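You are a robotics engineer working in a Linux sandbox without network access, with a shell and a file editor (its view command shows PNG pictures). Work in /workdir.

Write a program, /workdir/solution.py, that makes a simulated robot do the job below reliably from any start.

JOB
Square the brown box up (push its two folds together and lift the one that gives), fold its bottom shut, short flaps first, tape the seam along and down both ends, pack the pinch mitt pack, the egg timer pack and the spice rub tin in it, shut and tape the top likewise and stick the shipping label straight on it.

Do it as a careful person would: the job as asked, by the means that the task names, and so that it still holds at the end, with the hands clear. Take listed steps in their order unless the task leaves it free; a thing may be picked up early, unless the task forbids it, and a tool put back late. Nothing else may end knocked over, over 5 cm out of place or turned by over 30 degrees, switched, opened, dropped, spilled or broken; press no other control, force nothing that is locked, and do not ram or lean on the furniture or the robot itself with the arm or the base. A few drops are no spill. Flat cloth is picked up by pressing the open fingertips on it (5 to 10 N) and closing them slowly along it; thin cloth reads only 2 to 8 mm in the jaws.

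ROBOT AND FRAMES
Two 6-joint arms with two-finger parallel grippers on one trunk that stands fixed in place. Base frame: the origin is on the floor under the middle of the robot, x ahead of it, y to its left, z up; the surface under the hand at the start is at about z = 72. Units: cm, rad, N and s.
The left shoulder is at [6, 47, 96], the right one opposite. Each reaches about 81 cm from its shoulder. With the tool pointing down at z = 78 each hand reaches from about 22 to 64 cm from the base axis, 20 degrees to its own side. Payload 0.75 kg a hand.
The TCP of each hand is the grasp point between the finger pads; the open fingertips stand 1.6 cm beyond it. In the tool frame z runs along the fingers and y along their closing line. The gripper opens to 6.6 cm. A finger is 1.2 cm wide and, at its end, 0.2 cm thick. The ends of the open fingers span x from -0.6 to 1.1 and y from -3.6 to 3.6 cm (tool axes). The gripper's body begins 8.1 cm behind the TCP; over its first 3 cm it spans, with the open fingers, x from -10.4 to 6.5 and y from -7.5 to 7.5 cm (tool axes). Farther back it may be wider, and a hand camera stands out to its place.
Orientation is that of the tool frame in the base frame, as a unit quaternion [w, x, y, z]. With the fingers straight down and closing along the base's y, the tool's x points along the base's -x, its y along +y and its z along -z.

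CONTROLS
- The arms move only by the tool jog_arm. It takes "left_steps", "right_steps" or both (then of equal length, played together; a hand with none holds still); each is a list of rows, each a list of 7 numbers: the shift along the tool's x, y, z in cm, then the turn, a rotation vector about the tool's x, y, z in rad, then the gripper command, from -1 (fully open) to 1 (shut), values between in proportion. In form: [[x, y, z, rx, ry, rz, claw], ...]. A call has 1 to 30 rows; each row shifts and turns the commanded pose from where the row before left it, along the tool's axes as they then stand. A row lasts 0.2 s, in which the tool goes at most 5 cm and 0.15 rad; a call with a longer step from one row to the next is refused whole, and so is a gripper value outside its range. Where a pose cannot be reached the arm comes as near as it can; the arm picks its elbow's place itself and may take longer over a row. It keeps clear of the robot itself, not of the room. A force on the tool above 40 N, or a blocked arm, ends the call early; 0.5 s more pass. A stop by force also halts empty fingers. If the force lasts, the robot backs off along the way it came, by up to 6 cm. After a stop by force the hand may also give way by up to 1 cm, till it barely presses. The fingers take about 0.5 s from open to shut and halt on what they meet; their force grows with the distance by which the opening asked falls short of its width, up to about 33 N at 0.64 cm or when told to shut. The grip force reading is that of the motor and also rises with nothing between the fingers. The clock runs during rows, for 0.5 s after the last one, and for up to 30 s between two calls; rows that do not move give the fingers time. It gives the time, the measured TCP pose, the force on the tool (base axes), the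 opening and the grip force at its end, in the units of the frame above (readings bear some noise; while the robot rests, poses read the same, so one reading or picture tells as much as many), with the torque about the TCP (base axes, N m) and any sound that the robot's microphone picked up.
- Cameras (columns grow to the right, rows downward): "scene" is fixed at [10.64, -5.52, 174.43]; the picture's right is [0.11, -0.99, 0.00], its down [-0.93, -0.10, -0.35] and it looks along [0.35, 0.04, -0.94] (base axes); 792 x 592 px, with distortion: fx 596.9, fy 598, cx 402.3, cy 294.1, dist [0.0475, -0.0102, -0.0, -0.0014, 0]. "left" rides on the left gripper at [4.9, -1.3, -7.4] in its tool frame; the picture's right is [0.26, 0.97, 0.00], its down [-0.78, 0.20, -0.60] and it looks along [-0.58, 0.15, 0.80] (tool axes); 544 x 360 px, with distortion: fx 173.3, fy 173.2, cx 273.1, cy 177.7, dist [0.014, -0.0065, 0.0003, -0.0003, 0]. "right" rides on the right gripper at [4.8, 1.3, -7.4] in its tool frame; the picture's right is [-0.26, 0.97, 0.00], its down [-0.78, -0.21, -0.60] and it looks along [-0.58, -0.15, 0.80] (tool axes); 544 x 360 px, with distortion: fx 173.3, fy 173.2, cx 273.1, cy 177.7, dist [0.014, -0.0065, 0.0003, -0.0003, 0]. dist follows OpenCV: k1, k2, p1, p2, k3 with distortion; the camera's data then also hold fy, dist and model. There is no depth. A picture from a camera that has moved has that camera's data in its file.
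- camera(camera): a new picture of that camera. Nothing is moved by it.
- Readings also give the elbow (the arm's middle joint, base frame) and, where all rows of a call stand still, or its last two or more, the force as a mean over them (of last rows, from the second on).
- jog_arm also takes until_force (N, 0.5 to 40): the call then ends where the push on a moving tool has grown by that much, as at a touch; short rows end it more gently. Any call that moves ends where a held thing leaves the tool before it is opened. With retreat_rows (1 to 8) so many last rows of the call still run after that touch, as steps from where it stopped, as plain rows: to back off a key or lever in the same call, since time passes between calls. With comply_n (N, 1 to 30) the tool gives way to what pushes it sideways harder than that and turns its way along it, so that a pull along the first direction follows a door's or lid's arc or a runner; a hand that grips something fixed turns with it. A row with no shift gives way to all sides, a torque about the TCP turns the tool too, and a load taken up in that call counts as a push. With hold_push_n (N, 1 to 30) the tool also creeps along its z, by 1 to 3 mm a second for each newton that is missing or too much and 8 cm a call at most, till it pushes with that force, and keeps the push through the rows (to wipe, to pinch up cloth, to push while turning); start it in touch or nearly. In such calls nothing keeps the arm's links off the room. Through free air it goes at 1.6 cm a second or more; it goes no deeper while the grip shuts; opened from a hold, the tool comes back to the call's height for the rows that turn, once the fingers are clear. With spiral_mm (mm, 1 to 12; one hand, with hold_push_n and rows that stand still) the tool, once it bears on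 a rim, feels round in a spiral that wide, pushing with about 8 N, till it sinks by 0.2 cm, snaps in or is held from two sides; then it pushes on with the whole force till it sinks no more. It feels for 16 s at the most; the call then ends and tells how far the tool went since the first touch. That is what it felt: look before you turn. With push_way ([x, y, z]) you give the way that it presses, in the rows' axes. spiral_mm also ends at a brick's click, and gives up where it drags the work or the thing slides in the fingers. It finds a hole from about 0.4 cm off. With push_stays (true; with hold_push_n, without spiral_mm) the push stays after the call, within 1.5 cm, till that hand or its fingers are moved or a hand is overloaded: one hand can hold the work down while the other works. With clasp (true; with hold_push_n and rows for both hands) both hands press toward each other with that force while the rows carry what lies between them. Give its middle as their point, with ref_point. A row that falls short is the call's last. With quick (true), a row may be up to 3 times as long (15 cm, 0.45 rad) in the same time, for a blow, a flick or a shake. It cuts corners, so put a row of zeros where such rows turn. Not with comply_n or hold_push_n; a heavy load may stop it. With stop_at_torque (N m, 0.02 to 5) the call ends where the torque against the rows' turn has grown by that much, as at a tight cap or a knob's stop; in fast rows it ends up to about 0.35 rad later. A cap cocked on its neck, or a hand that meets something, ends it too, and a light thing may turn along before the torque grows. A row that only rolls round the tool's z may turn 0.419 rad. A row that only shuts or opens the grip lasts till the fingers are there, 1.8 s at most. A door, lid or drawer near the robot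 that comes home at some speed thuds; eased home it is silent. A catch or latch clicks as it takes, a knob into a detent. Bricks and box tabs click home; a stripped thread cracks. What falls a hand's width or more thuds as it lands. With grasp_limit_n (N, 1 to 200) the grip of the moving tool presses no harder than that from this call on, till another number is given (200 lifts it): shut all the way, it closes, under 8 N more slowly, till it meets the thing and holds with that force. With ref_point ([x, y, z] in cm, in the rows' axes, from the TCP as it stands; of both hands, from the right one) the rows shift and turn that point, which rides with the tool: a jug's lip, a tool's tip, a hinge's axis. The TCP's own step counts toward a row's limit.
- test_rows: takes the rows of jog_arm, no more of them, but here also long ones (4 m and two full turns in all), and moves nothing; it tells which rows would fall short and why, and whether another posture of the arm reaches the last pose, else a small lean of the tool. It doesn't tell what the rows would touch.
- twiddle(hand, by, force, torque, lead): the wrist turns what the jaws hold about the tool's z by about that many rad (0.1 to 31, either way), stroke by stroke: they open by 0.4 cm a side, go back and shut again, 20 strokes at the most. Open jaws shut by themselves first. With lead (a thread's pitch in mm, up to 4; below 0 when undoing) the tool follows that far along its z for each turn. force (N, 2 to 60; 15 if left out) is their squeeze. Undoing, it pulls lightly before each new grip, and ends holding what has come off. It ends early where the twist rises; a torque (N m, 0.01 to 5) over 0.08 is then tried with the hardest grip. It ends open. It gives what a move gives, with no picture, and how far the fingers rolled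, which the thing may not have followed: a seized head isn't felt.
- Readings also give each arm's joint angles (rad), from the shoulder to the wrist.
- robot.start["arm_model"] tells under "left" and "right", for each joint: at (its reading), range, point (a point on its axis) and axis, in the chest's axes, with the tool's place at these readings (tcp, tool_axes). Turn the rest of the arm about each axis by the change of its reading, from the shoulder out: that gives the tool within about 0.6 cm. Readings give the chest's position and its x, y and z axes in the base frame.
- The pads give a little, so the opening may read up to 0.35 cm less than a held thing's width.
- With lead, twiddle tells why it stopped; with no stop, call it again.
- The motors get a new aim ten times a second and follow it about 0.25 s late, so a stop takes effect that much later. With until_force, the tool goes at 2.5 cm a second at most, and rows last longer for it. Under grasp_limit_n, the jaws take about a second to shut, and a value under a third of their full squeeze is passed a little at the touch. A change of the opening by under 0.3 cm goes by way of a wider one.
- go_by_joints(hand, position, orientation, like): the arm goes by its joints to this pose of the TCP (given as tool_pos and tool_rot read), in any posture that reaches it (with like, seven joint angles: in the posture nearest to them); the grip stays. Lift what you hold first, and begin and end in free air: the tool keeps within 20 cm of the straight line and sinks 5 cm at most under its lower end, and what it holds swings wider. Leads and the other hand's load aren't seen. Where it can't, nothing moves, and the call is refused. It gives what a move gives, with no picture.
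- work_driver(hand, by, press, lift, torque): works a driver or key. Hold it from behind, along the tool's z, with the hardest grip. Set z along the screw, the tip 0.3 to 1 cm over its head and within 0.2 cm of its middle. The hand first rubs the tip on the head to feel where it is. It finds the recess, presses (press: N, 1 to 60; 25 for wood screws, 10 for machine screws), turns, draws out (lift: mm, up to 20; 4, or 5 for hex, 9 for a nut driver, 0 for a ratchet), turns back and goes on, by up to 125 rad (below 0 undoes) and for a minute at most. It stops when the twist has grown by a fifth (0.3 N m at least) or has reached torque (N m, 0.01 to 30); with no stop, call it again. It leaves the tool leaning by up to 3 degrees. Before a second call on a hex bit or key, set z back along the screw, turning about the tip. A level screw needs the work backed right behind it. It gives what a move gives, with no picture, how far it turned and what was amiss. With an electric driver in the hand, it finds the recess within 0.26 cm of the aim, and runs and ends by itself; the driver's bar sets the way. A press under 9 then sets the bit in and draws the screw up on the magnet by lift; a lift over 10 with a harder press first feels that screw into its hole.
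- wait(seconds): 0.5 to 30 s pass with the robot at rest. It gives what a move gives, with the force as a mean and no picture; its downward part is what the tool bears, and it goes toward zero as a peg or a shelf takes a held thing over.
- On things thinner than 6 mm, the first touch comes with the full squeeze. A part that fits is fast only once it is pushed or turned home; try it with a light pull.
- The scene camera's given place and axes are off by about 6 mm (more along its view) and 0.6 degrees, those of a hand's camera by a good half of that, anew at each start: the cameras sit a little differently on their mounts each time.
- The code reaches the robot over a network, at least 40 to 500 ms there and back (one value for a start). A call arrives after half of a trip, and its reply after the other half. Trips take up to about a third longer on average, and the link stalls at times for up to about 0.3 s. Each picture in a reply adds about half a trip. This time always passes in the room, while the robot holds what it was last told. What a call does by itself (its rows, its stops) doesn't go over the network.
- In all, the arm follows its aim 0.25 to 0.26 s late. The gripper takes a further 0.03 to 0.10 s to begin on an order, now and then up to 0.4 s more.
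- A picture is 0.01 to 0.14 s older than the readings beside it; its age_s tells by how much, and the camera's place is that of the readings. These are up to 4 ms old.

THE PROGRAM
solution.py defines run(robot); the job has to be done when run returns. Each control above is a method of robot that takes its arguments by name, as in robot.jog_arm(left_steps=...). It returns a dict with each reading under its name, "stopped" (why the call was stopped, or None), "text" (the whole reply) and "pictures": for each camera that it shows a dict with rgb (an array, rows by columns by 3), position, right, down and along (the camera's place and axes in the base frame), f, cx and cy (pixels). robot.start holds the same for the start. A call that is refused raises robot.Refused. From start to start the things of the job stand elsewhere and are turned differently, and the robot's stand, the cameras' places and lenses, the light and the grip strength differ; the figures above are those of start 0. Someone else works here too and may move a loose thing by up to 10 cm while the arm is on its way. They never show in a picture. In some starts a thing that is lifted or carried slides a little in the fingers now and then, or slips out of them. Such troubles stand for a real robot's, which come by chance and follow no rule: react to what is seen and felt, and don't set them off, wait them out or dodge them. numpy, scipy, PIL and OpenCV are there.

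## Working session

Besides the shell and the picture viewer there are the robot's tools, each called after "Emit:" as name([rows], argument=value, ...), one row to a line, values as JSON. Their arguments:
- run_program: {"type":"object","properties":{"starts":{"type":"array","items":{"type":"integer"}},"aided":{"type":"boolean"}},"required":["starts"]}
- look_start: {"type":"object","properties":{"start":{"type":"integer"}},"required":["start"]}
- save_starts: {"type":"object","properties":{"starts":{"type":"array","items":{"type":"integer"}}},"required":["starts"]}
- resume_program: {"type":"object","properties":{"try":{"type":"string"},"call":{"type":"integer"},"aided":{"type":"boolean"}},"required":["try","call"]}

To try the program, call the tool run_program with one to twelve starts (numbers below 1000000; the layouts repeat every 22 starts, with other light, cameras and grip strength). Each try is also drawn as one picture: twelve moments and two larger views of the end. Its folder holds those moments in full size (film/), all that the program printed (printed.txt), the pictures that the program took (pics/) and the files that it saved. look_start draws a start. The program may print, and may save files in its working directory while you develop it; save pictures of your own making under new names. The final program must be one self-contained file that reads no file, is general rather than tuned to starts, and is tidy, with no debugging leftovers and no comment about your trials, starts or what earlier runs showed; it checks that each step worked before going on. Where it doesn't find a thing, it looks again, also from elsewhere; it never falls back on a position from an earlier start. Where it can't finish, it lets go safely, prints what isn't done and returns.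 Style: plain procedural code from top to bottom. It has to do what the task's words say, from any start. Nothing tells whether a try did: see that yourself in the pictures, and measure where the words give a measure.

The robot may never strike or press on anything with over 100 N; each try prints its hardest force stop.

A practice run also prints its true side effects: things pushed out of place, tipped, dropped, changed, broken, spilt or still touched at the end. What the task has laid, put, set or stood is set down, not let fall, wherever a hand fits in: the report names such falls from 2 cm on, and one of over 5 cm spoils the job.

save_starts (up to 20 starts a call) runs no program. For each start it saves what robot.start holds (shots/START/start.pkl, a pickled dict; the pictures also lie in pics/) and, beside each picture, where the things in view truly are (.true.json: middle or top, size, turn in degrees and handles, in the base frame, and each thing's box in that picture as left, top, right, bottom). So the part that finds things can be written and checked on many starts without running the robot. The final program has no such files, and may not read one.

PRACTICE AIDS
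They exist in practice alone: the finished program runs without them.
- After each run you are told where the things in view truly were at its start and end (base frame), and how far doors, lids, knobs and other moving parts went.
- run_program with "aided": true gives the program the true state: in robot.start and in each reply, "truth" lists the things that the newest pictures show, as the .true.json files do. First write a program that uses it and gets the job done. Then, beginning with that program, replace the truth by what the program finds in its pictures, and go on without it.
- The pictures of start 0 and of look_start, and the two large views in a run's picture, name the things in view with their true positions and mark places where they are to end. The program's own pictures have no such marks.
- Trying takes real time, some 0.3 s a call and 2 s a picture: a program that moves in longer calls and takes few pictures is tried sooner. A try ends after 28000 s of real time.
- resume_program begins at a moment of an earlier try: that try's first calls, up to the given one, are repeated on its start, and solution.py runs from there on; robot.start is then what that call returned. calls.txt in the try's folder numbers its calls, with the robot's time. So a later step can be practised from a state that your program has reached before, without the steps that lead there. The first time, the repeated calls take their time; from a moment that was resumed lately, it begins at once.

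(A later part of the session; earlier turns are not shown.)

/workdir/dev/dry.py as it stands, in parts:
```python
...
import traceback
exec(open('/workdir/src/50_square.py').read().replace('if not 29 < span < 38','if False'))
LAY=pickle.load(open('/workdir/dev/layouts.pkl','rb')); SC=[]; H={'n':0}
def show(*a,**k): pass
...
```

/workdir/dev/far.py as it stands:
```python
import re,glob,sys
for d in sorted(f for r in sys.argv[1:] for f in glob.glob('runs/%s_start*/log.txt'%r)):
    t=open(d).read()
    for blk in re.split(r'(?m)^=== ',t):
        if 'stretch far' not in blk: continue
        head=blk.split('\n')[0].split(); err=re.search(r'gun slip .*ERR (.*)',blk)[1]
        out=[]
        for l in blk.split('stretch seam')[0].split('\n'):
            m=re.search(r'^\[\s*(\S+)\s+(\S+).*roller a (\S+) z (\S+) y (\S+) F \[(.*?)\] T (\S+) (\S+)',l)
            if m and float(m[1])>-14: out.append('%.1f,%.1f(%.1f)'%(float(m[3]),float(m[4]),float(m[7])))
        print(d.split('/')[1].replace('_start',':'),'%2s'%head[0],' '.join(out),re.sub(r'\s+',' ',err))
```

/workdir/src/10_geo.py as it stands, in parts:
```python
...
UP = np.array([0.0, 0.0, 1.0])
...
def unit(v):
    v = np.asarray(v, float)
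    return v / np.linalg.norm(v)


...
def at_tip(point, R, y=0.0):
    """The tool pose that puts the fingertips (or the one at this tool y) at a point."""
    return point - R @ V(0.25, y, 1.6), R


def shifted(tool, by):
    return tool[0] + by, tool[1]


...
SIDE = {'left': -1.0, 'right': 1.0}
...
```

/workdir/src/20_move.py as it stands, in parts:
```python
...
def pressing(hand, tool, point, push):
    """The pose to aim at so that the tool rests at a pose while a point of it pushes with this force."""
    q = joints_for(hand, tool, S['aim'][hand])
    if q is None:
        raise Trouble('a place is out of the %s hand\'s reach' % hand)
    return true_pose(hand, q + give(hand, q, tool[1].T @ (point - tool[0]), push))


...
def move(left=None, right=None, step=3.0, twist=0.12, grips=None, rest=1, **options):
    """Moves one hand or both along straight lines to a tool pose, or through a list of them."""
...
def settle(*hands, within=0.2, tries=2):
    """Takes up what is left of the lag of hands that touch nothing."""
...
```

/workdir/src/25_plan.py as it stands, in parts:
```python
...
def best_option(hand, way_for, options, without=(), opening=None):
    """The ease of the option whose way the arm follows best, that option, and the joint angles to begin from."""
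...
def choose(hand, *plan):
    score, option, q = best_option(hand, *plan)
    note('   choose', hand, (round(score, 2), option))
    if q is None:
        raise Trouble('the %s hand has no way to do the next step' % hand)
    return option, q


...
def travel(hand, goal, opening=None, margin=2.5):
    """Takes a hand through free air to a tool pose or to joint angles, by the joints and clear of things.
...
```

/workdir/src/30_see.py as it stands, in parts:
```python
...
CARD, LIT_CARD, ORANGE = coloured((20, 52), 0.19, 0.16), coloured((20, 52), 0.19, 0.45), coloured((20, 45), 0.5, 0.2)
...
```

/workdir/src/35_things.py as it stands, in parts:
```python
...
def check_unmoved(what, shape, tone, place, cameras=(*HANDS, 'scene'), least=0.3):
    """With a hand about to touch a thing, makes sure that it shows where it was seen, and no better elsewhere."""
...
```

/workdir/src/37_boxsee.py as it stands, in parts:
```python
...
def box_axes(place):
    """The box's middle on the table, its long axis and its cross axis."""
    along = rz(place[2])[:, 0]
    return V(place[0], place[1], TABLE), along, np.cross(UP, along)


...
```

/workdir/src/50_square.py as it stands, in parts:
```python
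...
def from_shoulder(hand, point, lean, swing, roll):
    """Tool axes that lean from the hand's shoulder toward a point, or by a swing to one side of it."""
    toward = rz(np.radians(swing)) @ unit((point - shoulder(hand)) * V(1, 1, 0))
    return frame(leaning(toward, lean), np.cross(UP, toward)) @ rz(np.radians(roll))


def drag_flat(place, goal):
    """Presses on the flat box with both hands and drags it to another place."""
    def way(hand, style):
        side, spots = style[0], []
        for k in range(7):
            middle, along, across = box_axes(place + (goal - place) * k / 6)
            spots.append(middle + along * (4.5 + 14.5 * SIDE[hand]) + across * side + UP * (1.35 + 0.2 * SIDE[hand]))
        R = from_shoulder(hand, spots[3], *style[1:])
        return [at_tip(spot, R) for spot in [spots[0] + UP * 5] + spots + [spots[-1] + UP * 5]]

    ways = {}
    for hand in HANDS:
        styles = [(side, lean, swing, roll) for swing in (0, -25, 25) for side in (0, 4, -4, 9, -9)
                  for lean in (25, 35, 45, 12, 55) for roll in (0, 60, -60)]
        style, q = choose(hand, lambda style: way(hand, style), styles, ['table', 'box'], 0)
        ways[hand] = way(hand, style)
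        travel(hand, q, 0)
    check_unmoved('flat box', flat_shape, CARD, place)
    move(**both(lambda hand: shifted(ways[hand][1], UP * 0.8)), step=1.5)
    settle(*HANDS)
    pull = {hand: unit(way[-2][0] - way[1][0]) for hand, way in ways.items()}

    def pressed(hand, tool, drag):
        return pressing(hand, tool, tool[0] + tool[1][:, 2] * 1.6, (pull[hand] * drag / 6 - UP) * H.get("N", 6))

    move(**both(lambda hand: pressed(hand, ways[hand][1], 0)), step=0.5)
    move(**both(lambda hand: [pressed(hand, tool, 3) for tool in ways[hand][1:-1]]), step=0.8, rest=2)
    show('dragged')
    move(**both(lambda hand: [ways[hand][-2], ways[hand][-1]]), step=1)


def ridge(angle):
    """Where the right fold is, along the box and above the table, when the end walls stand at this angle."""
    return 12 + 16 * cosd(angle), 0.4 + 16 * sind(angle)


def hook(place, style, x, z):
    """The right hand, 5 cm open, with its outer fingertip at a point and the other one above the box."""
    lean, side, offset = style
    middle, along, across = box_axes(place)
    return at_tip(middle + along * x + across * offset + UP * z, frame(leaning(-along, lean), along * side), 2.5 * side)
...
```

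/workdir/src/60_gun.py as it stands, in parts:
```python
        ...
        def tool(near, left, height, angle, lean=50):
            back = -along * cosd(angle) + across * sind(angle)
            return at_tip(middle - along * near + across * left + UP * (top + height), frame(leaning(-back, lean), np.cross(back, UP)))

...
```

Emit:
resume_program(try="086_start71", call=45, aided=true)

```text
start 71: the program ran to its end; ended at 281 s after 146 calls; force stops 0; side effects: none; picture: runs/091_start71/film.png
truly, at the start (base frame, cm): brown box middle [39.8, -8.2, 72.2], turned -87.0 degrees; pinch mitt pack middle [47.1, 19.1, 74.4], turned 32.0 degrees; brown box inside top [35.3, -8.4, 80.3], turned -87.0 degrees; egg timer pack middle [41.8, 26.4, 74.2], turned 36.0 degrees; spice rub tin middle [36.4, 33.8, 74.4], turned 36.0 degrees; shipping label middle [63.7, 25.6, 79.5], turned -73.0 degrees; prize tray middle [41.8, 26.4, 72.4], turned 36.0 degrees; label feeder middle [66.2, 26.4, 75.7], turned -73.0 degrees; brown box left bottom flap middle [30.8, -4.6, 72.8], turned to 0.0 degrees (shut 90.0, open 0.0); brown box front bottom flap middle [30.6, -8.7, 72.2], turned to 0.0 degrees (shut 90.0, open 0.0); brown box left wall middle [39.5, -4.1, 72.8], turned to 2.0 degrees (shut 90.0, open 0.0); brown box back bottom flap middle [31.5, -24.6, 73.1], turned to 0.0 degrees (shut 90.0, open 0.0); brown box left top flap middle [48.3, -3.7, 72.8], turned to 0.0 degrees (shut 90.0, open 0.0); brown box front top flap middle [48.9, -7.6, 72.2], turned to 0.0 degrees (shut 90.0, open 0.0); brown box back wall middle [40.7, -24.1, 73.1], turned to 178.0 degrees (shut 90.0, open 0.0); brown box back top flap middle [49.8, -23.6, 73.1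], turned to 0.0 degrees (shut 90.0, open 0.0)
truly, at the end (base frame, cm): brown box middle [41.5, -7.0, 72.2], turned -89.0 degrees; pinch mitt pack middle [47.1, 19.1, 74.4], turned 32.0 degrees; brown box inside top [37.0, -7.1, 80.3], turned -89.0 degrees; egg timer pack middle [41.8, 26.4, 74.2], turned 36.0 degrees; spice rub tin middle [36.4, 33.8, 74.4], turned 36.0 degrees; shipping label middle [63.7, 25.6, 79.5], turned -73.0 degrees; brown box back bottom flap middle [32.6, -23.2, 73.1], turned to 0.0 degrees (shut 90.0, open 0.0); red tape gun middle [40.8, -44.4, 74.9], turned 3.0 degrees; brown box back wall middle [41.7, -23.0, 73.1], turned to 178.0 degrees (shut 90.0, open 0.0); prize tray middle [41.8, 26.4, 72.4], turned 36.0 degrees; brown box back top flap middle [50.9, -22.9, 73.1], turned to 0.0 degrees (shut 90.0, open 0.0); brown box front bottom flap middle [32.4, -7.2, 72.2], turned to 0.1 degrees (shut 90.0, open 0.0); brown box left bottom flap middle [32.7, -3.1, 72.8], turned to 0.0 degrees (shut 90.0, open 0.0)
truly, parts that move: brown box left bottom flap turns from 90 (shut) to 0 (open) degrees: 0 at the start, 0 to 0 on the way, 0 at the end; brown box front bottom flap turns from 90 (shut) to 0 (open) degrees: 0 at the start, 0 to 0.1 on the way, 0.1 at the end; brown box left wall turns from 90 (shut) to 0 (open) degrees: 2 at the start, 2 to 2 on the way, 2 at the end; brown box back bottom flap turns from 90 (shut) to 0 (open) degrees: 0 at the start, 0 to 0 on the way, 0 at the end; brown box left top flap turns from 90 (shut) to 0 (open) degrees: 0 at the start, 0 to 0 on the way, 0 at the end; brown box front top flap turns from 90 (shut) to 0 (open) degrees: 0 at the start, 0 to 0.1 on the way, 0.1 at the end; brown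 box back wall turns from 90 (shut) to 0 (open) degrees: 178 at the start, 178 to 178 on the way, 178 at the end; brown box back top flap turns from 90 (shut) to 0 (open) degrees: 0 at the start, 0 to 0 on the way, 0 at the end
```

```bash
cd /workdir && grep -h -E "RESULT|TROUBLE|dragged" runs/091_start71/log.txt | cut -c1-170
```

```text
dragged [57] l tip [39.86 -2.23 73.34] lag [-0.4  -1.03  1.36] [-1. -1. -1.] F [  8. -15.  -1.] gap 0.01
RESULT (0, 2.5, 0) {'spots': (-4, None), 'leans': (25, 45)} [0.1 1.9 0. ]
dragged [71] l tip [40.19 -5.63 73.36] lag [1.35 0.13 1.02] [-1. -1.  1.] F [-8. 16. 12.] gap 0.01
RESULT (0, -2.5, 0) {'spots': (-4, None), 'leans': (25, 45)} [ 0.3 -2.6  0. ]
dragged [85] r tip [ 40.98 -16.03  74.11] lag [0.75 0.58 0.99] [ 1. -2. -0.] F [-4. -5. 13.] gap 0.0
RESULT (0, 2.5, 0) {'spots': (None, 10), 'leans': (25, 45)} [0.2 0.2 0. ]
dragged [101] r tip [ 41.56 -21.81  74.07] lag [0.36 1.03 1.15] [ 1. -2.  1.] F [5. 7. 0.] gap 0.0
RESULT (0, -2.5, 0) {'spots': (None, 10), 'leans': (25, 45)} [ 0.  -0.5  0. ]
dragged [116] r tip [ 41.47 -17.32  73.86] lag [ 1.02 -0.4   0.75] [ 0. -1. -1.] F [-6. -9. 13.] gap 0.0
RESULT (0, 2.5, 0) {'spots': (None, 10), 'leans': (25, 20)} [ 0.4  2.6 -1. ]
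TROUBLE the left hand has no way to do the next step
RESULT (0, -2.5, 0) {'spots': (-4, None), 'leans': (45, 45), 'rolls': (60, 0)} [0. 0. 0.]
dragged [147] l tip [40.91  1.92 73.2 ] lag [ 1.18 -0.37  1.13] [-2. -1.  0.] F [ 11. -12.  -0.] gap 0.0
dragged [147] r tip [ 41.44 -23.08  74.05] lag [0.58 0.37 1.12] [ 1. -2.  0.] F [5. 3. 3.] gap 0.01
RESULT (0, 2.5, 0) {'spots': (-7, 19), 'leans': (25, 45), 'bulge': 3} [ 0.3  0.9 -1. ]
dragged [164] l tip [41.51 -1.83 73.32] lag [2.05 0.57 1.2 ] [-1. -1.  1.] F [11. -9.  0.] gap 0.0
dragged [164] r tip [ 41.85 -27.73  74.03] lag [0.73 0.43 1.12] [ 1. -2. -0.] F [5. 1. 3.] gap 0.01
RESULT (0, -2.5, 0) {'spots': (-7, 19), 'leans': (25, 45), 'bulge': 3} [ 0.4 -1.4  0. ]
dragged [183] l tip [41.64  1.93 73.15] lag [-0.34 -0.99  1.09] [-1. -1. -1.] F [  9. -13.  -2.] gap 0.0
dragged [183] r tip [ 42.21 -23.34  74.04] lag [0.77 0.38 0.87] [ 1. -2. -0.] F [-3. -4. 13.] gap 0.01
RESULT (0, 2.5, 0) {'spots': (-7, 19), 'leans': (25, 45)} [0.  0.1 0. ]
```

```bash
cd /workdir && python3 - <<'EOF'
import re
p='src/50_square.py'; s=open(p).read()
a=s.index('def drag_flat'); b=s.index('def ridge')
s=s[:a]+'''def drag_flat(place, goal):
    """Presses on the flat box and drags it toward another place: with both hands, or with the one that reaches it.

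    The fingers stay nearly upright, for only then do the pads bear on the card.
    """
    def way(hand, style):
        spots = []
        for k in range(7):
            middle, along, across = box_axes(place + (goal - place) * k / 6)
            spots.append(middle + along * style[0] + across * style[1] + UP * (1.35 + 0.2 * SIDE[hand]))
        R = from_shoulder(hand, spots[3], *style[2:])
        return [at_tip(spot, R) for spot in [spots[0] + UP * 5] + spots + [spots[-1] + UP * 5]]

    def plan(hand, stations):
        styles = [(station, side, lean, swing, roll) for swing in (0, -25, 25) for side in (0, 4, -4, 9, -9)
                  for station in stations for lean in (22, 12) for roll in (0, 60, -60)]
        return hand, lambda style: way(hand, style), styles, ['table', 'box'], 0

    plans = [plan('left', [-9]), plan('right', [19, 14])]
    if best_option(*plans[0])[0] < 0.15:
        plans = [plan('right', [6])]
    ways = {}
    for hand, *rest in plans:
        style, q = choose(hand, *rest)
        ways[hand] = way(hand, style)
        travel(hand, q, 0)
    check_unmoved('flat box', flat_shape, CARD, place)
    move(**{hand: shifted(way[1], UP * 0.8) for hand, way in ways.items()}, step=1.5)
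    settle(*ways)

    def pressed(hand, tool, drag):
        pull = unit(ways[hand][-2][0] - ways[hand][1][0])
        return pressing(hand, tool, tool[0] + tool[1][:, 2] * 1.6, pull * drag - UP * 6)

    move(**{hand: pressed(hand, way[1], 0) for hand, way in ways.items()}, step=0.5)
    move(**{hand: [pressed(hand, tool, 3) for tool in way[1:-1]] for hand, way in ways.items()}, step=0.8, rest=2)
    show('dragged', list(ways))
    move(**{hand: way[-2:] for hand, way in ways.items()}, step=1)


'''+s[b:]
open(p,'w').write(s)
EOF
cat src/60_gun.py
```

```text
# ---------------------------------------------------------------- the tape gun
# A grip is the tool's pose in the gun's axes.

GUN_TO_TOOL = frame(-UP, V(0, 1, 0))
SHALLOW, DEEP = at_tip(V(-5.5, -1.7, -2.45), GUN_TO_TOOL), (V(-5.8, -1.7, -3.9), GUN_TO_TOOL)
GUN = np.vstack([circle(ROLLER, 1.2)[::2] + UP * w for w in (-2.9, 2.6)] + [circle(ROLL, 5.5) + UP * w for w in (-2.5, 2.5)]
                + [[(u, v, w) for v in (-2.8, -0.6) for u, w in ((-4, -2.9), (-15.3, -1.5), (-15.3, 1.5))]])


def gun_tool(roller, G, grip):
    """The tool pose that puts the held gun's roller at a point, with the gun's axes G."""
    return roller + G @ (grip[0] - ROLLER), G @ grip[1]


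def carry_gun(grip):
    S['gun grip'] = grip
    S['held']['right'] = (GUN - grip[0]) @ grip[1]
    S['weight']['right'] = (V(3, -0.5, 0) - grip[0]) @ grip[1], UP * 4.0


def upright(heading, lean):
    """The gun's axes when it stands on its roller and leans toward a level heading (rad), the way it is drawn."""
    way = rz(heading)[:, 0]
    u, w = -UP * cosd(lean) - way * sind(lean), np.cross(UP, way)
    return np.column_stack([u, np.cross(w, u), w])


def roll_over(place, grip):
    """Tool poses that come down to the lying gun, roll it up with its head resting on the table, and lift it upright.

    Also returns the joint angles to begin from.
    """
    G0, foot = standing(place)
    p = foot + G0 @ ((grip[0] + V(0, 0.2, 0)) * V(1, 1, 0))
    solid = np.vstack([GUN - grip[0], (hand_points('right', 1.5) + V(0, 0, 0.45)) @ grip[1].T])

    def way(swing):
        tools = []
        for angle in range(0, 91, 10):
            heading = place[2] + np.radians(swing) * angle / 90
            G = rz(heading) @ turn((1, 0, 0), angle) @ turn((0, 0, 1), -np.interp(angle, (45, 90), (0, 20)))
            tools.append((p - UP * (solid @ G.T)[:, 2].min() - G0[:, 1] * 3 * angle / 90, G @ grip[1]))
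        lifted = tools[-1][0] + UP * 17 + G0[:, 0] * 6, upright(heading + np.pi, 20) @ grip[1]
        return from_above(tools[0], 7) + tools[1:] + [lifted, shifted(lifted, V(-2, 8, 8))]

    swing, q = choose('right', way, (0, -12, -24, -36, -48), ['gun', 'table'], 1.5)
    return way(swing), q


def take_gun():
    """Grips the gun's handle where it lies and rolls it upright."""
    def above(place):
        note_gun(place)
        return roll_over(place, SHALLOW)[1], 5.0

    seen = look_for('tape gun', 'right', find_gun, S['gun'], 12, distance=24)
    place = hover_over('tape gun', 'right', above, find_gun, seen)
    if not S['goes'] and np.hypot(*(place - S['gun place'])[:2]) > 4:
        S['gun place'] = place
    way = roll_over(place, SHALLOW)[0][1:]
    move(right=shifted(way[0], UP * 3), step=1.5)
    settle('right')
    check_unmoved('tape gun', gun_shape, RED, place, ['right'], -1)
    move(right=way[0], step=1)
    settle('right')
    set_grip('right', 0)
    show('gun', ['right'])
    check_grip('right', 'tape gun', 1.2, 2.8)
    del S['room']['gun']
    move(right=way[1:-2], step=1, twist=0.08)
    carry_gun(SHALLOW)
    S['put back']['right'] = lay_gun
    move(right=way[-2:], step=1.5, twist=0.1)
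    check_grip('right', 'tape gun', 1.2, 2.8)


def deepen_grip():
    """The left hand holds the gun while the right takes it deeper in its fingers, where it cannot twist."""
    G, roller = upright(np.pi, 10), V(36, -10, 99)
    travel('right', gun_tool(roller, G, S['gun grip']))
    settle('right')
    grasp = roller + G @ (V(-12.1, -1.7, 0) - ROLLER), frame(G[:, 2], -G[:, 1])
    shallow, deep = gun_tool(roller, G, SHALLOW), gun_tool(roller, G, DEEP)
    travel('left', shifted(grasp, -G[:, 2] * 8), 5.0)
    settle('left')
    state('before handover', 'left')
    check_grip('right', 'tape gun', 1.2, 2.8)
    move(left=grasp, step=1.2)
    set_grip('left', 0)
    show('both')
    check_grip('left', 'tape gun', 1.2, 2.8)
    del S['weight']['right']
    set_grip('right', 3.6)
    move(right=[shifted(shallow, -G[:, 0] * 0.7), shifted(deep, -G[:, 0] * 0.3), deep], step=0.5, rest=2, until_force=40)
    show('in')
    went_in = np.linalg.norm(pose('right')[0] - deep[0]) < 0.9
    if not went_in:
        move(right=shallow, step=0.5, until_force=40)
    set_grip('right', 0)
    carry_gun(DEEP if went_in else SHALLOW)
    set_grip('left', 5)
    move(left=shifted(grasp, -G[:, 2] * 12), step=2)
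    show('deep')
    check_grip('right', 'tape gun', 0.7, 2.4 * went_in)


def lay_gun():
    """Lays the gun down on its side where it belongs."""
    way = roll_over(S['gun place'], S['gun grip'])[0][:0:-1]
    travel('right', ease('right', way)[1])
    move(right=[way[1], shifted(way[2], UP * 0.5)], step=1.5, twist=0.1)
    move(right=[shifted(tool, UP * 0.3) for tool in way[3:-1]] + way[-1:], step=1, twist=0.08)
    show('laid', ['right'])
    forget_load('right')
    set_grip('right', 2.6)
    set_grip('right', 5)
    move(right=shifted(way[-1], UP * 9), step=1.5)
    note_gun(S['gun place'])
    note_gun(look_for('tape gun', 'right', find_gun, S['gun'], 12, distance=24))


# ---------------------------------------------------------------- taping
# A stop of the roller is how much nearer than the box's middle it is, how far above the top, and the gun's lean.

def roller_pose(place, top, near, height, lean):
    middle, along, _ = box_axes(place)
    return middle - along * near + UP * (top + height), upright(place[2] + np.pi, lean)


def taping_ease(place, top):
    """How easily the right arm draws the gun over a box at this place, and from which joint angles."""
    stops = ((-4, 9, 15), (-15.5, 4, 17), (-15.7, -4.8, 17), (-12.3, 1.6, 17), (11.5, 1.2, 30), (13.6, -5.5, 50), (17, -5, 30), (18, 5, 20))
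    poses, blocks = [roller_pose(place, top, *stop) for stop in stops], room(['box', 'gun', 'table'])
    score, q = ease('right', [gun_tool(*one, DEEP) for one in poses], blocks, 1.5)
    return min(score, 0.4 + clearance(np.vstack([roller + (GUN - ROLLER) @ G.T for roller, G in poses]), blocks) / 3), q


def taping_place(rim):
    def ease_at(place):
        return min(fold_ease(place, rim, False), taping_ease(place, rim)[0] + 0.3)

    return best_place(V(39.5, -14, np.radians(3)), (38.5, 39.5, 40.5), np.arange(-20, -10, 1.5), (0, 3, 6), ease_at)


def pinning_ways(place, top):
    """Two ways for the open left hand: down astride the near part of the seam, and from there over to the left flap."""
    middle, along, across = box_axes(place)

    def ways(style):
        first, second, dip = style

        def tool(near, left, height, angle, lean=50):
            back = -along * cosd(angle) + across * sind(angle)
            return at_tip(middle - along * near + across * left + UP * (top + height), frame(leaning(-back, lean), np.cross(back, UP)))

        return ([tool(6, 0, height, first) for height in (8, 2.5, 0)],
                [tool(6, 0, 4, first), tool(6, 9, 4, first, dip), tool(3, 11, 4, 60, dip), tool(0, 5.8, 3, second), tool(0, 5.8, 0, second)])

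    styles = [(first, second, dip) for dip in (30, 50) for second in (90, 100, 80) for first in (25, 18, 33)]
    style, q = choose('left', lambda style: sum(ways(style), []), styles, ['box'], 6.6)
    return (q, *ways(style))


def press_down(hand, tool, newtons):
    """Presses the fingertips down with a force, on a surface that is about where this pose has them."""
    for _ in range(2):
        move(**{hand: pressing(hand, tool, tool[0] + tool[1][:, 2] * 1.6, -UP * newtons)}, step=0.5, rest=2)
        lower = tool[0][2] - pose(hand)[0][2]
        note('     press', hand, round(-lower, 2), force(hand).round())
        if lower < 0.25:
            return
        tool = shifted(tool, -UP * min(lower, 1))


def line_gun_up(top):
    """Holds the gun over the seam, and measures with the left camera how it sits in the hand."""
    travel('right', taping_ease(S['box'], top)[1])
    settle('right')
    p, R = pose('right')

    def placed(slip):
        G = R @ DEEP[1].T @ rot(slip[3:])
        return G, p - G @ (DEEP[0] - slip[[0, 2, 1]])

    def shape(slip):
        stand = placed(slip)
        return joined(outline([(TAPE_ROLL, *stand), (TAPE_END, *stand)]), outline([(HANDLE, *stand)], [(TAPE_ROLL, *stand)]))

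    G, middle = placed(np.zeros(6))
    cams = [watch('left', middle + G @ V(6, -2, 0), 19, np.degrees(S['box'][2]) + heading, (15, 30, 0)) for heading in (175, 150)]
    slip, match = refined(cams, shape, lambda cam: np.maximum(ORANGE(cam), RED(cam)), np.zeros(6), (1, 1, 0.3, 0.02, 0.08, 0.02), 1.5)
    G, middle = placed(slip)
    note('   gun slip', slip[:3], np.degrees(slip[3:]), round(match, 2), 'ERR', 'red tape gun' in H['truth'] and (middle - H['truth']['red tape gun']['centre']) @ G)
    if match < 0.35:
        raise Trouble('the tape gun does not sit in the hand as it should')
    carry_gun(((p - middle) @ G, G.T @ R))


def draw_tape(place, top):
    """Draws the tape up the far end, along the seam and down the near end, and cuts it there."""
    middle, along, across = box_axes(place)
    off = np.zeros(2)  # how much nearer and higher than expected the roller meets the box
    start = -4.1 if S['stance'] == 'upright' else -4.8  # on the upright box, just above the end of the bottom's tape

    def roller_at(near, height, lean, toward=0.0, upward=0.0):
        point, G = roller_pose(place, top, near + off[0], height + off[1], lean)
        return pressing('right', gun_tool(point, G, S['gun grip']), point, -along * toward + UP * upward)

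    def roller():
        p, R = pose('right')
        return p + R @ S['gun grip'][1].T @ (ROLLER - S['gun grip'][0])

    def twist():
        return V(*S['reading']['right_wrist_torque']) @ across

    def draw(*stops, step=0.5, rest=1):
        """Returns how far above the top the roller has got."""
        move(right=[roller_at(*stop) for stop in stops], step=step, twist=0.06, rest=rest)
        note(str(V(*stops[-1])), '[%d] roller a %.2f z %.2f y %.2f' % (H['n'], (middle - roller()) @ along, roller()[2] - TABLE - top, (roller() - middle) @ across), 'F', force('right').round(), 'T %.2f' % twist(), gap('right'), off)
        return roller()[2] - TABLE - top - off[1]

    def press_on_wall(*stop):
        """The twist on the wrist tells how hard the roller presses."""
        free, lever, inward = twist(), (pose('right')[0] - roller())[2] / 100, np.sign(stop[3])
        for _ in range(4):
            draw(stop, rest=3)
            missing = (stop[3] + (twist() - free) / lever) * inward
            note('     missing %.1f' % missing)
            if missing < 1.2:
                return
            if ((middle - roller()) @ along - stop[0]) * inward > 2.2:
                break
            off[0] += inward * missing / 2.6
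        raise Trouble('the box slides away from the tape gun')

    draw((-13, 8, 17), (-15.5, 4, 17), (-15.7, 1, 17), step=2)
    q, astride, aside = pinning_ways(place, top)
    travel('left', q, 6.6)
    check_box_unmoved()
    settle('left')
    move(left=astride[1], step=0.7)
    press_down('left', astride[2], 20)
    draw((-15.7, start, 17), step=1)
    settle('right')
    S['heard'] = ''
    press_on_wall(-13.6, start, 17, 6.2)
    lag = -0.8 - draw((-13.6, -0.8, 17, 6.2, 2))
    draw((-13.4, 0.2 + lag, 17, 5, 2), (-12.9, 1.0 + lag, 17, 4, 2), (-12.3, 1.6 + lag, 17, 1.5, 2), (-11.5, 1.6 + lag, 17, 0.5))
    note('     stretch far end')
    if 'rip' not in S['heard']:
        raise Trouble('no tape came off the roll on the far end')
    off[0] = 0
    off[1] = np.clip(draw((-11.5, 1.2, 17, 0.5, -10), rest=2) - 1.2, -1.2, 1.2)
    draw((-11.5, 1.2, 17, 0.5, -10), (-2, 1.2, 17, 0.5, -10))
    move(left=aside[:-1], grips={'left': 3.0}, step=2)
    settle('left')
    press_down('left', aside[-1], 21)
    off[1] += np.clip(draw((7, 1.2, 23, 0.5, -10)) - 1.2, -0.6, 0.6)
    draw((10.5, 1.2, 25, 0.5, -10), (11.3, 1.2, 30, 0.5, -7))
    note('     stretch seam')
    draw((12.8, 0.9, 40, 0, -3), (14, -0.3, 50), rest=0)
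    while draw((14.4, -1.5, 50), rest=2) > -0.7:
        off[0] += 0.7
        if off[0] > 3:
            raise Trouble('the tape gun does not get round the near edge')
    press_on_wall(13.6, -1.5, 50, -6.2)
    draw((13.6, -5.5, 50, -6.2, -1))
    note('     stretch near end')
    draw((13.6, -5.5, 34, -3))
    draw((17, -5, 30), (18, 5, 20), step=1)
    move(left=shifted(aim('left'), across * 8 + UP * 10), step=2)


def tape_contrast(cam, top):
    """How well the tape stands out from the card beside it, at points down the near wall and along the seam."""
    place = refined([cam], box_shape(S['stance']), CARD, S['box'], (0.3, 0.3, 0.02, 0.02, 0.01, 0.01, 0.01, 0.01))[0]
    middle, along, across = box_axes(place)
    stretches = [(-along * LONG - UP * down, -along) for down in np.arange(1.2, 4.9, 0.3)]
    line, normals = np.swapaxes(stretches + [(along * out, UP) for out in range(-11, 12)], 0, 1)
    line = line + middle + UP * top
    pixels = project(cam, line[:, None] + across * V(-1.1, -0.7, 0.7, 1.1, -4.4, -3.8, 3.8, 4.4)[:, None])
    colour = np.log(sample(cam['soft'], pixels) + 8)
    seen = (sample(cam['free'], pixels).min(1) > 0.5) & (((cam['position'] - line) * normals).sum(1) > 3)
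    differs = np.linalg.norm(colour[:, :4].mean(1) - colour[:, 4:].mean(1), axis=1) * seen
    note('   tape', H['n'], (place - S['box'])[:3], *[' '.join('%d' % (100 * x) for x in part[::2]) + ' |' for part in np.split(differs, [13])])
    return differs


def seam_is_taped(top):
    """Tells whether the flaps stay shut and the tape shows along the seam and down the near end."""
    if find_box(*[(box_numbers(S['box'], 90, long), S['stance']) for long in (90, 50)]):
        return False
    middle, along, _ = box_axes(S['box'])
    shows = 0
    for near, distance, heading, rise in ((LONG, 11, 195, 48), (2, 16, 200, 70), (LONG, 11, 230, 45), (0, 16, 260, 55)):
        cam = watch('right', middle - along * near + UP * top, distance, np.degrees(S['box'][2]) + heading, (rise, rise + 10), [-1])
        shows = np.maximum(shows, tape_contrast(cam, top))
        if shows.min() > 0.14 and not H.get('all views', 1):
            return True
    return shows.min() > 0.14


def tape_seam():
    top = RIMS[S['stance']] + 0.12
    if S['goes'] and seam_is_taped(top):
        return
    bring_box(taping_place(RIMS[S['stance']]), 2.5, 6)
    take_gun()
    deepen_grip()
    line_gun_up(top)
    draw_tape(S['box'][:3], top)
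    th('taped')
    lay_gun()
    if not seam_is_taped(top):
        raise Trouble('the tape has not stuck all the way')
```

```bash
cd /workdir && python3 dev/far.py 085 086 2>&1 | cut -c1-190 | tail -50; dev/L 086 68 15 15 170 | grep -n -E "gun slip|roller|missing|heard|Trouble" | head -32
```

```text
085:45  6 -13.6,-5.3(-1.1) -13.5,-0.8(-1.1) -11.3,1.5(0.1) -11.3,1.4(-0.1) -2.2,1.4(-0.3) 7.1,1.5(-0.5) 11.4,1.6(-0.5) [-0.02 0.78 0.18]
085:45 15 -13.3,-4.9(-1.2) -13.3,-0.8(-1.1) -11.1,1.3(0.2) -11.1,1.2(-0.1) -2.2,1.2(-0.3) 7.1,1.3(-0.5) 11.5,1.4(-0.4) [0.11 0.8 0.29]
085:48  6 -13.3,-5.4(-1.0) -13.2,-1.0(-1.0) -11.6,1.8(-0.0) -11.9,1.6(-0.3) -2.3,1.6(-0.3) 6.9,1.6(-0.4) 11.3,1.4(-0.4) [-0.35 0.13 0.66]
085:48 15 -13.4,-4.8(-1.2) -13.2,-0.3(-1.0) -11.2,1.0(0.2) -11.2,0.9(-0.1) -1.9,0.8(-0.2) 7.5,0.8(-0.3) 11.5,0.8(-0.3) [0.11 0.33 0.68]
085:49  6 -13.4,-5.4(-1.1) -13.3,-1.0(-1.1) -11.2,1.6(0.1) -11.2,1.5(-0.1) -2.3,1.6(-0.4) 7.0,1.6(-0.4) 11.2,1.6(-0.5) [0.05 0.71 0.12]
085:49 15 -13.4,-4.6(-1.1) -12.9,0.2(-0.7) -11.5,1.0(0.1) -11.4,0.9(-0.3) -1.7,0.9(-0.2) 7.5,1.0(-0.3) 12.1,0.9(0.1) [0.2 0.83 0.31]
085:49 15 -13.3,-5.2(-1.3) -13.1,-1.0(-1.2) -11.0,1.3(0.2) -11.0,1.2(-0.0) -2.1,1.2(-0.3) 7.1,1.3(-0.5) 11.4,1.3(-0.4) [ 0.2 0.63 -0.11]
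085:52  6 -13.3,-5.2(-1.2) -13.2,-0.8(-1.1) -11.0,1.4(0.1) -10.8,0.9(-0.1) -2.0,0.9(-0.3) 7.2,0.9(-0.4) 11.4,0.9(-0.4) [ 0.41 0.25 -0.35]
085:52 15 -13.2,-4.9(-1.2) -12.5,-0.1(-0.8) -11.1,0.8(0.2) -10.8,0.5(-0.1) -1.9,0.5(-0.2) 7.3,0.4(-0.3) 11.3,0.4(-0.4) [ 0.34 0.08 -0.41]
085:53  6 -13.2,-5.3(-1.1) -13.1,-1.0(-1.0) -11.0,1.4(0.2) -10.8,1.1(-0.0) -1.7,1.1(-0.3) 7.4,1.0(-0.5) 11.6,1.1(-0.5) [ 0.12 -0.18 0.17]
085:53 15 -13.3,-5.2(-1.1) -13.2,-1.0(-0.9) -11.3,1.4(0.1) -11.4,1.3(-0.3) -2.0,1.4(-0.3) 7.2,1.4(-0.4) 11.4,1.3(-0.3) [-0.13 -0.22 0.17]
085:55  6 -13.5,-5.2(-1.4) -13.5,-1.0(-1.1) -11.1,1.4(0.2) -10.9,0.8(-0.1) -1.7,0.8(-0.2) 7.3,0.9(-0.4) 13.1,0.2(0.3) [ 0.61 0.45 -0.24]
085:55 15 -13.2,-5.0(-1.2) -13.0,-0.3(-0.9) -11.2,0.8(0.2) -11.2,0.7(-0.3) -2.1,0.7(-0.3) 6.9,0.7(-0.5) 11.1,0.7(-0.5) [ 0.25 0.22 -0.11]
085:59  6 -13.2,-5.2(-1.0) -13.2,-0.9(-0.9) -11.1,1.4(0.2) -10.7,0.7(-0.2) -1.6,0.7(-0.2) 7.7,0.7(-0.4) 11.8,0.6(-0.4) [ 0.33 -0.33 0.12]
085:59 15 -12.8,-5.2(-1.0) -12.8,-0.9(-0.8) -11.1,1.3(0.2) -11.0,1.1(-0.2) -1.8,1.1(-0.2) 7.3,1.0(-0.4) 11.5,1.0(-0.4) [-0.15 -0.5 -0. ]
085:63  6 -13.2,-4.9(-1.1) -12.6,0.0(-0.8) -11.3,0.7(0.1) -11.2,0.6(-0.3) -1.9,0.7(-0.3) 7.4,0.7(-0.4) 11.5,0.7(-0.4) [0.38 0.05 0.26]
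085:63 15 -13.1,-5.2(-1.1) -13.1,-1.0(-0.9) -11.4,1.5(0.1) -11.1,0.9(-0.1) -2.1,1.0(-0.3) 7.0,1.0(-0.5) 11.2,1.0(-0.5) [0.08 0.03 0.26]
085:64  6 -13.6,-5.4(-1.1) -13.4,-1.1(-1.0) -11.3,1.4(0.2) -11.3,1.3(-0.2) -1.9,1.3(-0.3) 7.3,1.3(-0.4) 11.4,1.2(-0.4) [-0.03 0.35 -0.67]
085:64 15 -13.1,-5.1(-1.1) -13.0,-0.9(-0.9) -11.2,1.4(0.2) -11.1,1.2(-0.1) -1.6,1.2(-0.2) 7.5,1.2(-0.3) 11.5,1.1(-0.3) [-0.12 0.31 -0.55]
085:65  6 -13.3,-5.2(-1.1) -13.2,-0.9(-1.1) -10.8,1.4(0.1) -10.9,1.4(0.0) -2.0,1.4(-0.2) 7.3,1.4(-0.4) 11.6,1.4(-0.4) [-0.07 0.28 0.55]
085:65 15 -13.2,-5.1(-1.1) -13.2,-0.9(-1.0) -11.3,1.8(0.0) -12.0,1.4(-0.7) -2.4,1.8(-0.4) 6.8,1.8(-0.5) 11.4,1.7(-0.4) [-0.26 0.35 0.61]
085:65 15 -13.1,-5.0(-1.1) -13.0,-1.1(-0.9) -11.2,1.5(0.1) -12.8,0.6(-0.7) -3.2,1.4(-0.6) 6.0,1.3(-0.8) 11.3,1.2(-0.4) [-0.21 0.31 0.51]
086:66  6 -13.3,-5.0(-1.1) -13.2,-0.8(-1.0) -11.2,1.3(0.1) -11.0,1.0(-0.1) -2.0,1.0(-0.3) 7.2,1.0(-0.4) 11.5,1.0(-0.4) [0.22 0.83 0.41]
086:66 15 -13.3,-4.1(-1.1) -13.0,-0.1(-0.8) -11.4,0.9(0.1) -11.4,0.9(-0.3) -2.1,0.9(-0.3) 7.2,0.9(-0.5) 11.4,1.0(-0.3) [0.39 0.93 0.52]
086:68  6 -13.2,-5.0(-1.0) -13.3,-0.9(-0.9) -11.4,1.9(0.1) -11.5,1.8(-0.2) -1.9,1.7(-0.2) 7.2,1.7(-0.4) 11.3,1.8(-0.5) [-0.24 -0.21 -0.89]
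086:68 15 -12.7,-4.7(-0.8) -12.6,-1.1(-0.8) -11.5,1.8(0.1) -12.6,-0.1(-0.8) -4.8,-0.9(-1.2) 5.3,0.9(-1.2) 10.4,1.5(-0.8) [-0.64 -0.43 -0.79]
086:68 15 -13.1,-4.2(-1.0) -13.1,-0.8(-0.9) -11.6,1.6(0.1) -11.5,1.6(-0.3) -1.8,1.5(-0.2) 7.3,1.5(-0.4) 11.3,1.6(-0.4) [-0.36 -0.17 -0.65]
086:69  6 -13.5,-5.2(-1.1) -13.5,-1.0(-1.0) -11.1,1.4(0.2) -11.2,1.3(-0.4) -1.5,1.3(-0.2) 7.6,1.4(-0.4) 13.1,0.6(0.3) [ 0. 0.38 -0.52]
086:69 15 -13.5,-4.5(-1.2) -13.4,-0.9(-0.9) -11.2,1.3(0.2) -11.2,1.3(-0.4) -1.7,1.3(-0.3) 7.3,1.4(-0.5) 13.0,0.6(0.2) [-0.14 0.44 -0.19]
086:71  6 -13.4,-5.3(-1.2) -13.3,-1.0(-1.2) -11.1,1.4(0.1) -10.9,1.0(-0.1) -2.2,1.0(-0.4) 7.1,1.1(-0.4) 11.2,1.1(-0.6) [0.38 0.67 0.58]
086:71 15 -13.6,-4.5(-1.2) -13.5,-0.8(-1.1) -10.9,1.2(0.1) -10.8,1.0(-0.1) -2.0,1.0(-0.4) 7.0,1.1(-0.4) 13.1,0.0(0.1) [0.5 0.58 0.55]
086:72  6 -13.4,-5.0(-1.1) -13.3,-0.8(-1.1) -11.1,1.5(0.2) -10.8,0.9(-0.0) -2.1,0.9(-0.3) 7.2,0.9(-0.3) 12.9,0.2(0.2) [ 0.41 0.23 -0.52]
086:72 15 -13.2,-4.2(-1.1) -13.2,-0.6(-0.9) -11.2,1.2(0.2) -11.2,1.2(-0.1) -2.0,1.2(-0.3) 7.2,1.2(-0.3) 11.6,1.1(-0.3) [-0.05 0.07 -0.42]
086:73  6 -13.5,-5.0(-1.1) -13.5,-0.8(-1.0) -11.2,1.4(0.2) -11.2,1.1(-0.1) -1.9,1.1(-0.2) 7.4,1.2(-0.4) 12.6,0.6(0.3) [ 0.26 0.52 -0.22]
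086:73 15 -13.4,-4.1(-1.1) -13.4,-0.5(-1.1) -11.2,1.2(0.2) -11.1,1.0(-0.3) -1.7,1.0(-0.2) 7.4,1.1(-0.3) 12.9,0.5(0.2) [ 0.17 0.46 -0.14]
086:76  6 -13.0,-5.3(-1.1) -13.0,-1.1(-1.0) -11.0,1.6(0.2) -10.7,0.6(0.1) -2.3,0.7(-0.4) 6.7,0.8(-0.6) 11.5,0.9(-0.4) [ 0.5 0.29 -0.14]
086:76 15 -13.1,-4.4(-1.1) -13.1,-1.0(-1.0) -11.0,1.4(0.1) -10.8,0.8(0.1) -2.3,0.9(-0.3) 6.4,0.9(-0.5) 11.1,1.1(-0.5) [ 0.43 0.23 -0.08]
086:78  6 -12.5,-5.2(-0.7) -12.2,-5.2(-0.8) -12.0,-5.2(-0.9) -11.6,-0.8(-0.8) -11.6,2.1(-0.5) -12.3,-0.2(-0.7) -5.1,-1.1(-1.3) 4.1,-0.9(-1.4) 10.6,0.1(-0.9) [-1.5 -0.29 -0.48]
086:78  6 -12.7,-5.2(-0.9) -12.5,-1.1(-0.8) -11.1,1.6(0.2) -11.0,1.4(-0.2) -1.9,1.4(-0.2) 7.2,1.5(-0.5) 11.4,1.5(-0.4) [-0.22 0.12 -0.22]
086:78 15 -12.7,-4.5(-0.9) -12.6,-1.1(-0.9) -11.1,1.6(0.2) -11.1,1.5(-0.2) -1.9,1.5(-0.2) 7.1,1.5(-0.5) 11.5,1.5(-0.4) [-0.42 0.17 -0.17]
086:79  6 -13.8,-4.9(-1.2) -13.3,-0.9(-1.0) -11.2,1.4(0.2) -11.1,1.1(-0.1) -2.2,1.1(-0.3) 7.0,1.1(-0.5) 11.2,1.1(-0.5) [ 0.24 0.51 -0.1 ]
086:79 15 -13.5,-4.4(-1.2) -12.7,0.0(-0.8) -11.4,0.7(0.1) -11.3,0.7(-0.3) -2.1,0.7(-0.3) 7.1,0.7(-0.5) 12.9,-0.2(0.1) [0.42 0.58 0.06]
086:83  6 -12.8,-5.4(-0.9) -12.7,-1.0(-0.9) -11.2,1.4(0.1) -10.9,1.0(-0.1) -1.9,1.1(-0.3) 7.1,1.1(-0.5) 11.6,1.1(-0.4) [ 0.22 0.35 -0.5 ]
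086:83 15 -12.5,-4.5(-0.9) -12.5,-1.1(-0.8) -11.3,1.8(0.1) -12.6,0.2(-0.7) -3.1,0.7(-0.7) 6.5,0.5(-0.7) 10.9,0.6(-0.5) [-0.64 0.13 -0.5 ]
086:86  6 -12.9,-5.1(-0.9) -12.8,-0.6(-0.8) -11.3,1.2(0.2) -11.0,0.7(-0.1) -2.0,0.6(-0.2) 7.4,0.4(-0.2) 11.4,0.3(-0.4) [ 0.19 -0.74 -0.61]
086:86 15 -12.9,-4.6(-1.0) -12.9,-1.1(-0.8) -11.1,1.6(0.2) -10.8,0.8(-0.0) -1.9,0.7(-0.3) 7.3,0.6(-0.4) 11.6,0.4(-0.3) [ 0.12 -0.68 -0.39]
16: gun slip [-1.07 0.69 0.17] [1.52 10.94 -0.23] 0.62 ERR [-0.64 -0.43 -0.79]
17:[-15.7 1 17 ] [582] roller a -15.95 z 1.51 y -0.17 F [1 1 0] T 0.24 1.32 [0 0]
21:[-15.7 -4.1 17 ] [591] roller a -15.87 z -3.55 y -0.25 F [2 -0 1] T 0.21 1.32 [0 0]
22: call 593 ['heard: rip']
23:[-13.6 -4.1 17 6.2] [593] roller a -12.65 z -4.67 y 0.41 F [23 7 -5] T -0.81 1.32 [0 0]
24: missing 1.0
25: call 594 ['heard: snap, rip, rip']
26:[-13.6 -0.8 17 6.2 2 ] [594] roller a -12.61 z -1.12 y 0.70 F [7 1 -8] T -0.79 1.32 [0 0]
27:[-11.5 1.92 17 0.5 ] [595] roller a -11.51 z 1.75 y 0.30 F [19 7 -1] T 0.06 1.3 [0 0]
29: call 596 ['heard: rip']
30:[-11.5 1.2 17 0.5 -10 ] [596] roller a -12.59 z -0.11 y -1.00 F [4 -0 1] T -0.77 1.32 [0 0]
31:[-2 1.2 17 0.5 -10 ] [597] roller a -4.82 z -0.94 y -2.04 F [22 5 -4] T -1.20 1.82 [0 -1.2]
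33: call 600 ['heard: rip']
34:[7 1.2 23 0.5 -10 ] [600] roller a 5.27 z 0.87 y 0.12 F [7 5 6] T -1.22 1.8 [0 -1.2]
35: call 601 ['heard: rip']
36:[11.3 1.2 30 0.5 -7 ] [601] roller a 10.40 z 1.51 y 0.41 F [8 5 4] T -0.80 1.38 [0 -0.6]
38:[14 -0.3 50 ] [602] roller a 12.16 z 1.16 y 0.50 F [3 2 8] T -0.75 1.28 [0 -0.6]
39:[14.4 -1.5 50 ] [603] roller a 12.00 z 1.09 y 0.80 F [2 2 11] T -1.31 1.29 [0 -0.6]
40:[14.4 -1.5 50 ] [604] roller a 12.74 z 1.09 y 0.78 F [4 4 4] T -1.08 1.29 [0.7 -0.6]
41:[14.4 -1.5 50 ] [605] roller a 13.32 z 1.09 y 0.76 F [4 6 -0] T -1.19 1.29 [1.4 -0.6]
42:[14.4 -1.5 50 ] [606] roller a 14.02 z 1.06 y 0.84 F [4 5 -0] T -1.18 1.29 [2.1 -0.6]
43:[14.4 -1.5 50 ] [607] roller a 14.82 z 1.08 y 0.88 F [4 6 -0] T -1.19 1.29 [2.8 -0.6]
44:TROUBLE 607 Trouble the tape gun does not get round the near edge [('tape_seam', 2126), ('draw_tape', 2080)]
45: call 610 ['heard: snap']
48:TROUBLE 614 Trouble a move was stopped: stopped in row 16 (right hand): the force on the tool passed its limit at 52 N (the readings are from after the stop); the command
86: gun slip [-0.91 0.54 0.24] [-0.64 2.29 0.82] 0.52 ERR [-0.36 -0.17 -0.65]
87:[-15.7 1 17 ] [696] roller a -15.70 z 1.51 y -0.20 F [1 1 0] T 0.13 1.34 [0 0]
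91:[-15.7 -4.1 17 ] [705] roller a -15.68 z -3.74 y -0.14 F [-3 -1 0] T 0.14 1.28 [0 0]
92: call 707 ['heard: rip']
93:[-13.6 -4.1 17 6.2] [707] roller a -13.09 z -4.24 y 0.34 F [22 6 -5] T -1.01 1.32 [0 0]
94: missing 0.0
95: call 708 ['heard: rip']
```

```bash
cd /workdir && python3 - <<'EOF'
import glob,re
n=0;bad=0
for f in sorted(glob.glob('runs/08[3-6]_start*/log.txt')):
    t=open(f).read()
    for m in re.finditer(r'\[-15\.7 +-4\.\d +17\. *\].*?\n(.*?)\[-13\.6 +-0\.8',t,re.S):
        n+=1
        if 'rip' not in m[1]: bad+=1; print(f, m[1][:400])
print(n,bad)
EOF
grep -h "stopped in row" runs/08[3-6]_start*/log.txt | grep TROUBLE | cut -c1-120,200-400 | head -20; cat src/90_run.py
```

```text
72 0
TROUBLE 579 a move was stopped: stopped in row 5 (right hand): the arm was blocked; the commanded pose is now the measur]
TROUBLE 586 a move was stopped: stopped in row 25 (right hand): the force on the tool passed its limit at 44 N (the readve', 326)]
TROUBLE 61 a move was stopped: stopped in row 2 (right hand): the force on the tool passed its limit at 40 N (the readin_box', 1477), ('square_up', 1407), ('move', 326)]
TROUBLE 357 Trouble a move was stopped: stopped in row 11 (right hand): the force on the tool passed its limit at 40 N (ne [('draw_back', 2383), ('move', 326)]
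TROUBLE 511 Trouble a move was stopped: stopped in row 4 (right hand): the force on the tool passed its limit at 44 N (te [('fold_short_flaps', 1790), ('fold', 1775), ('move', 326)]
TROUBLE 441 Trouble a move was stopped: stopped in row 7 (left hand): the held thing left the tool; the commanded pose i'take_thing', 2160), ('move', 326)]
TROUBLE 214 Trouble a move was stopped: stopped in row 3 (left hand): the force on the tool passed its limit at 40 N (th [('fold_long_flaps', 1799), ('fold', 1775), ('move', 326)]
TROUBLE 241 Trouble a move was stopped: stopped in row 3 (left hand): the force on the tool passed its limit at 40 N (th [('fold_long_flaps', 1799), ('fold', 1775), ('move', 326)]
TROUBLE 284 Trouble a move was stopped: stopped in row 3 (left hand): the force on the tool passed its limit at 40 N (th [('fold_long_flaps', 1799), ('fold', 1775), ('move', 326)]
TROUBLE 614 Trouble a move was stopped: stopped in row 16 (right hand): the force on the tool passed its limit at 52 N (ne [('move', 326)]
TROUBLE 90 Trouble a move was stopped: stopped in row 3 (left hand): the force on the tool passed its limit at 40 N (the[('open_box', 1510), ('square_up', 1429), ('settle', 375), ('move', 326)]
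TROUBLE 117 Trouble a move was stopped: stopped in row 3 (left hand): the force on the tool passed its limit at 40 N (th [('open_box', 1510), ('square_up', 1429), ('settle', 375), ('move', 326)]
TROUBLE 146 Trouble a move was stopped: stopped in row 2 (left hand): the force on the tool passed its limit at 41 N (th [('open_box', 1510), ('square_up', 1429), ('settle', 375), ('move', 326)]
TROUBLE 266 Trouble a move was stopped: stopped in row 13 (right hand): the force on the tool passed its limit at 58 N (ne [('move', 326)]
TROUBLE 428 Trouble a move was stopped: stopped in row 7 (right hand): the held thing left the tool; the commanded pose ('take_thing', 2186), ('move', 326)]


# ---------------------------------------------------------------- the job

STEPS = (('find the flat box', measure_arms),
         ('find the other things', find_everything),
         ('square the box up', open_box),
         ('stand the box upside down', stand_upside_down),
         ('fold the short bottom flaps', fold_short_flaps),
         ('fold the long bottom flaps', fold_long_flaps),
         ('tape the bottom', tape_seam),
         ('turn the box on its end', stand_on_end),
         ('stand the box upright', stand_upright),
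         ('make room for packing', make_room_to_pack),
         ('pack the spice rub tin', lambda: pack('spice rub tin')),
         ('pack the egg timer pack', lambda: pack('egg timer pack')),
         ('pack the pinch mitt pack', lambda: pack('pinch mitt pack')),
         ('fold the short top flaps', fold_short_flaps),
         ('fold the long top flaps', fold_long_flaps),
         ('tape the top', tape_seam),
         ('peel the label off', take_label),
         ('stick the label on', stick_label))


def succeeds(action):
    """Runs an action and tells whether it went through; prints what was amiss."""
    try:
        action()
    except Exception as trouble:
        print('Trouble:', trouble)
        note('TROUBLE', H['n'], type(trouble).__name__, trouble, [(f.name, f.lineno) for f in traceback.extract_tb(sys.exc_info()[2])[2:]])
        return False
    return True


def draw_back(hand):
    """Opens a hand that carries nothing, and takes it back and up from what it touches."""
    take_stock(hand)
    if hand in S['put back'] and gap(hand) < 0.5:
        forget_load(hand)
    if hand not in S['held']:
        set_grip(hand, min(6.6, gap(hand) + 1.5))
    p, R = aim(hand)
    back = p - R[:, 2] * 3 * (hand not in S['held']) + UP * 2
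    for goal in (back + UP * 10, back + UP * 5, back):
        if follow(hand, straight({hand: (p, R)}, {hand: [(goal, R)]}, 1.5, 0.1)[hand], S['aim'][hand]):
            return move(**{hand: [(back, R), (goal, R)]}, step=1.5)


def back_off():
    """Gets both hands clear and puts back what they hold."""
    for hand in HANDS:
        succeeds(lambda: draw_back(hand))
    for hand in sorted(HANDS, key=lambda hand: hand in S['put back']):
        for _ in range(2):
            succeeds(S['put back'].get(hand, lambda: None))
        succeeds(lambda: park(hand))


def let_go(hand):
    """Lowers what a hand still holds until it rests on something, and lets go of it."""
    touch(hand, UP * (TABLE + 1 - tip(hand)[2]), 5)
    forget_load(hand)
    set_grip(hand, 6.6)
    draw_back(hand)
    park(hand)


def run(robot):
    begin(robot)
    for number, (what, step) in enumerate(STEPS):
        for S['goes'] in range(3):
            if succeeds(step):
                break
            back_off()
        else:
            for hand in list(S['held']):
                succeeds(lambda: let_go(hand))
            print('Not done:', '; '.join(what for what, _ in STEPS[number:]))
            return
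    for hand in HANDS:
        succeeds(lambda: park(hand))
    print('The box is packed, taped and labelled.')
```

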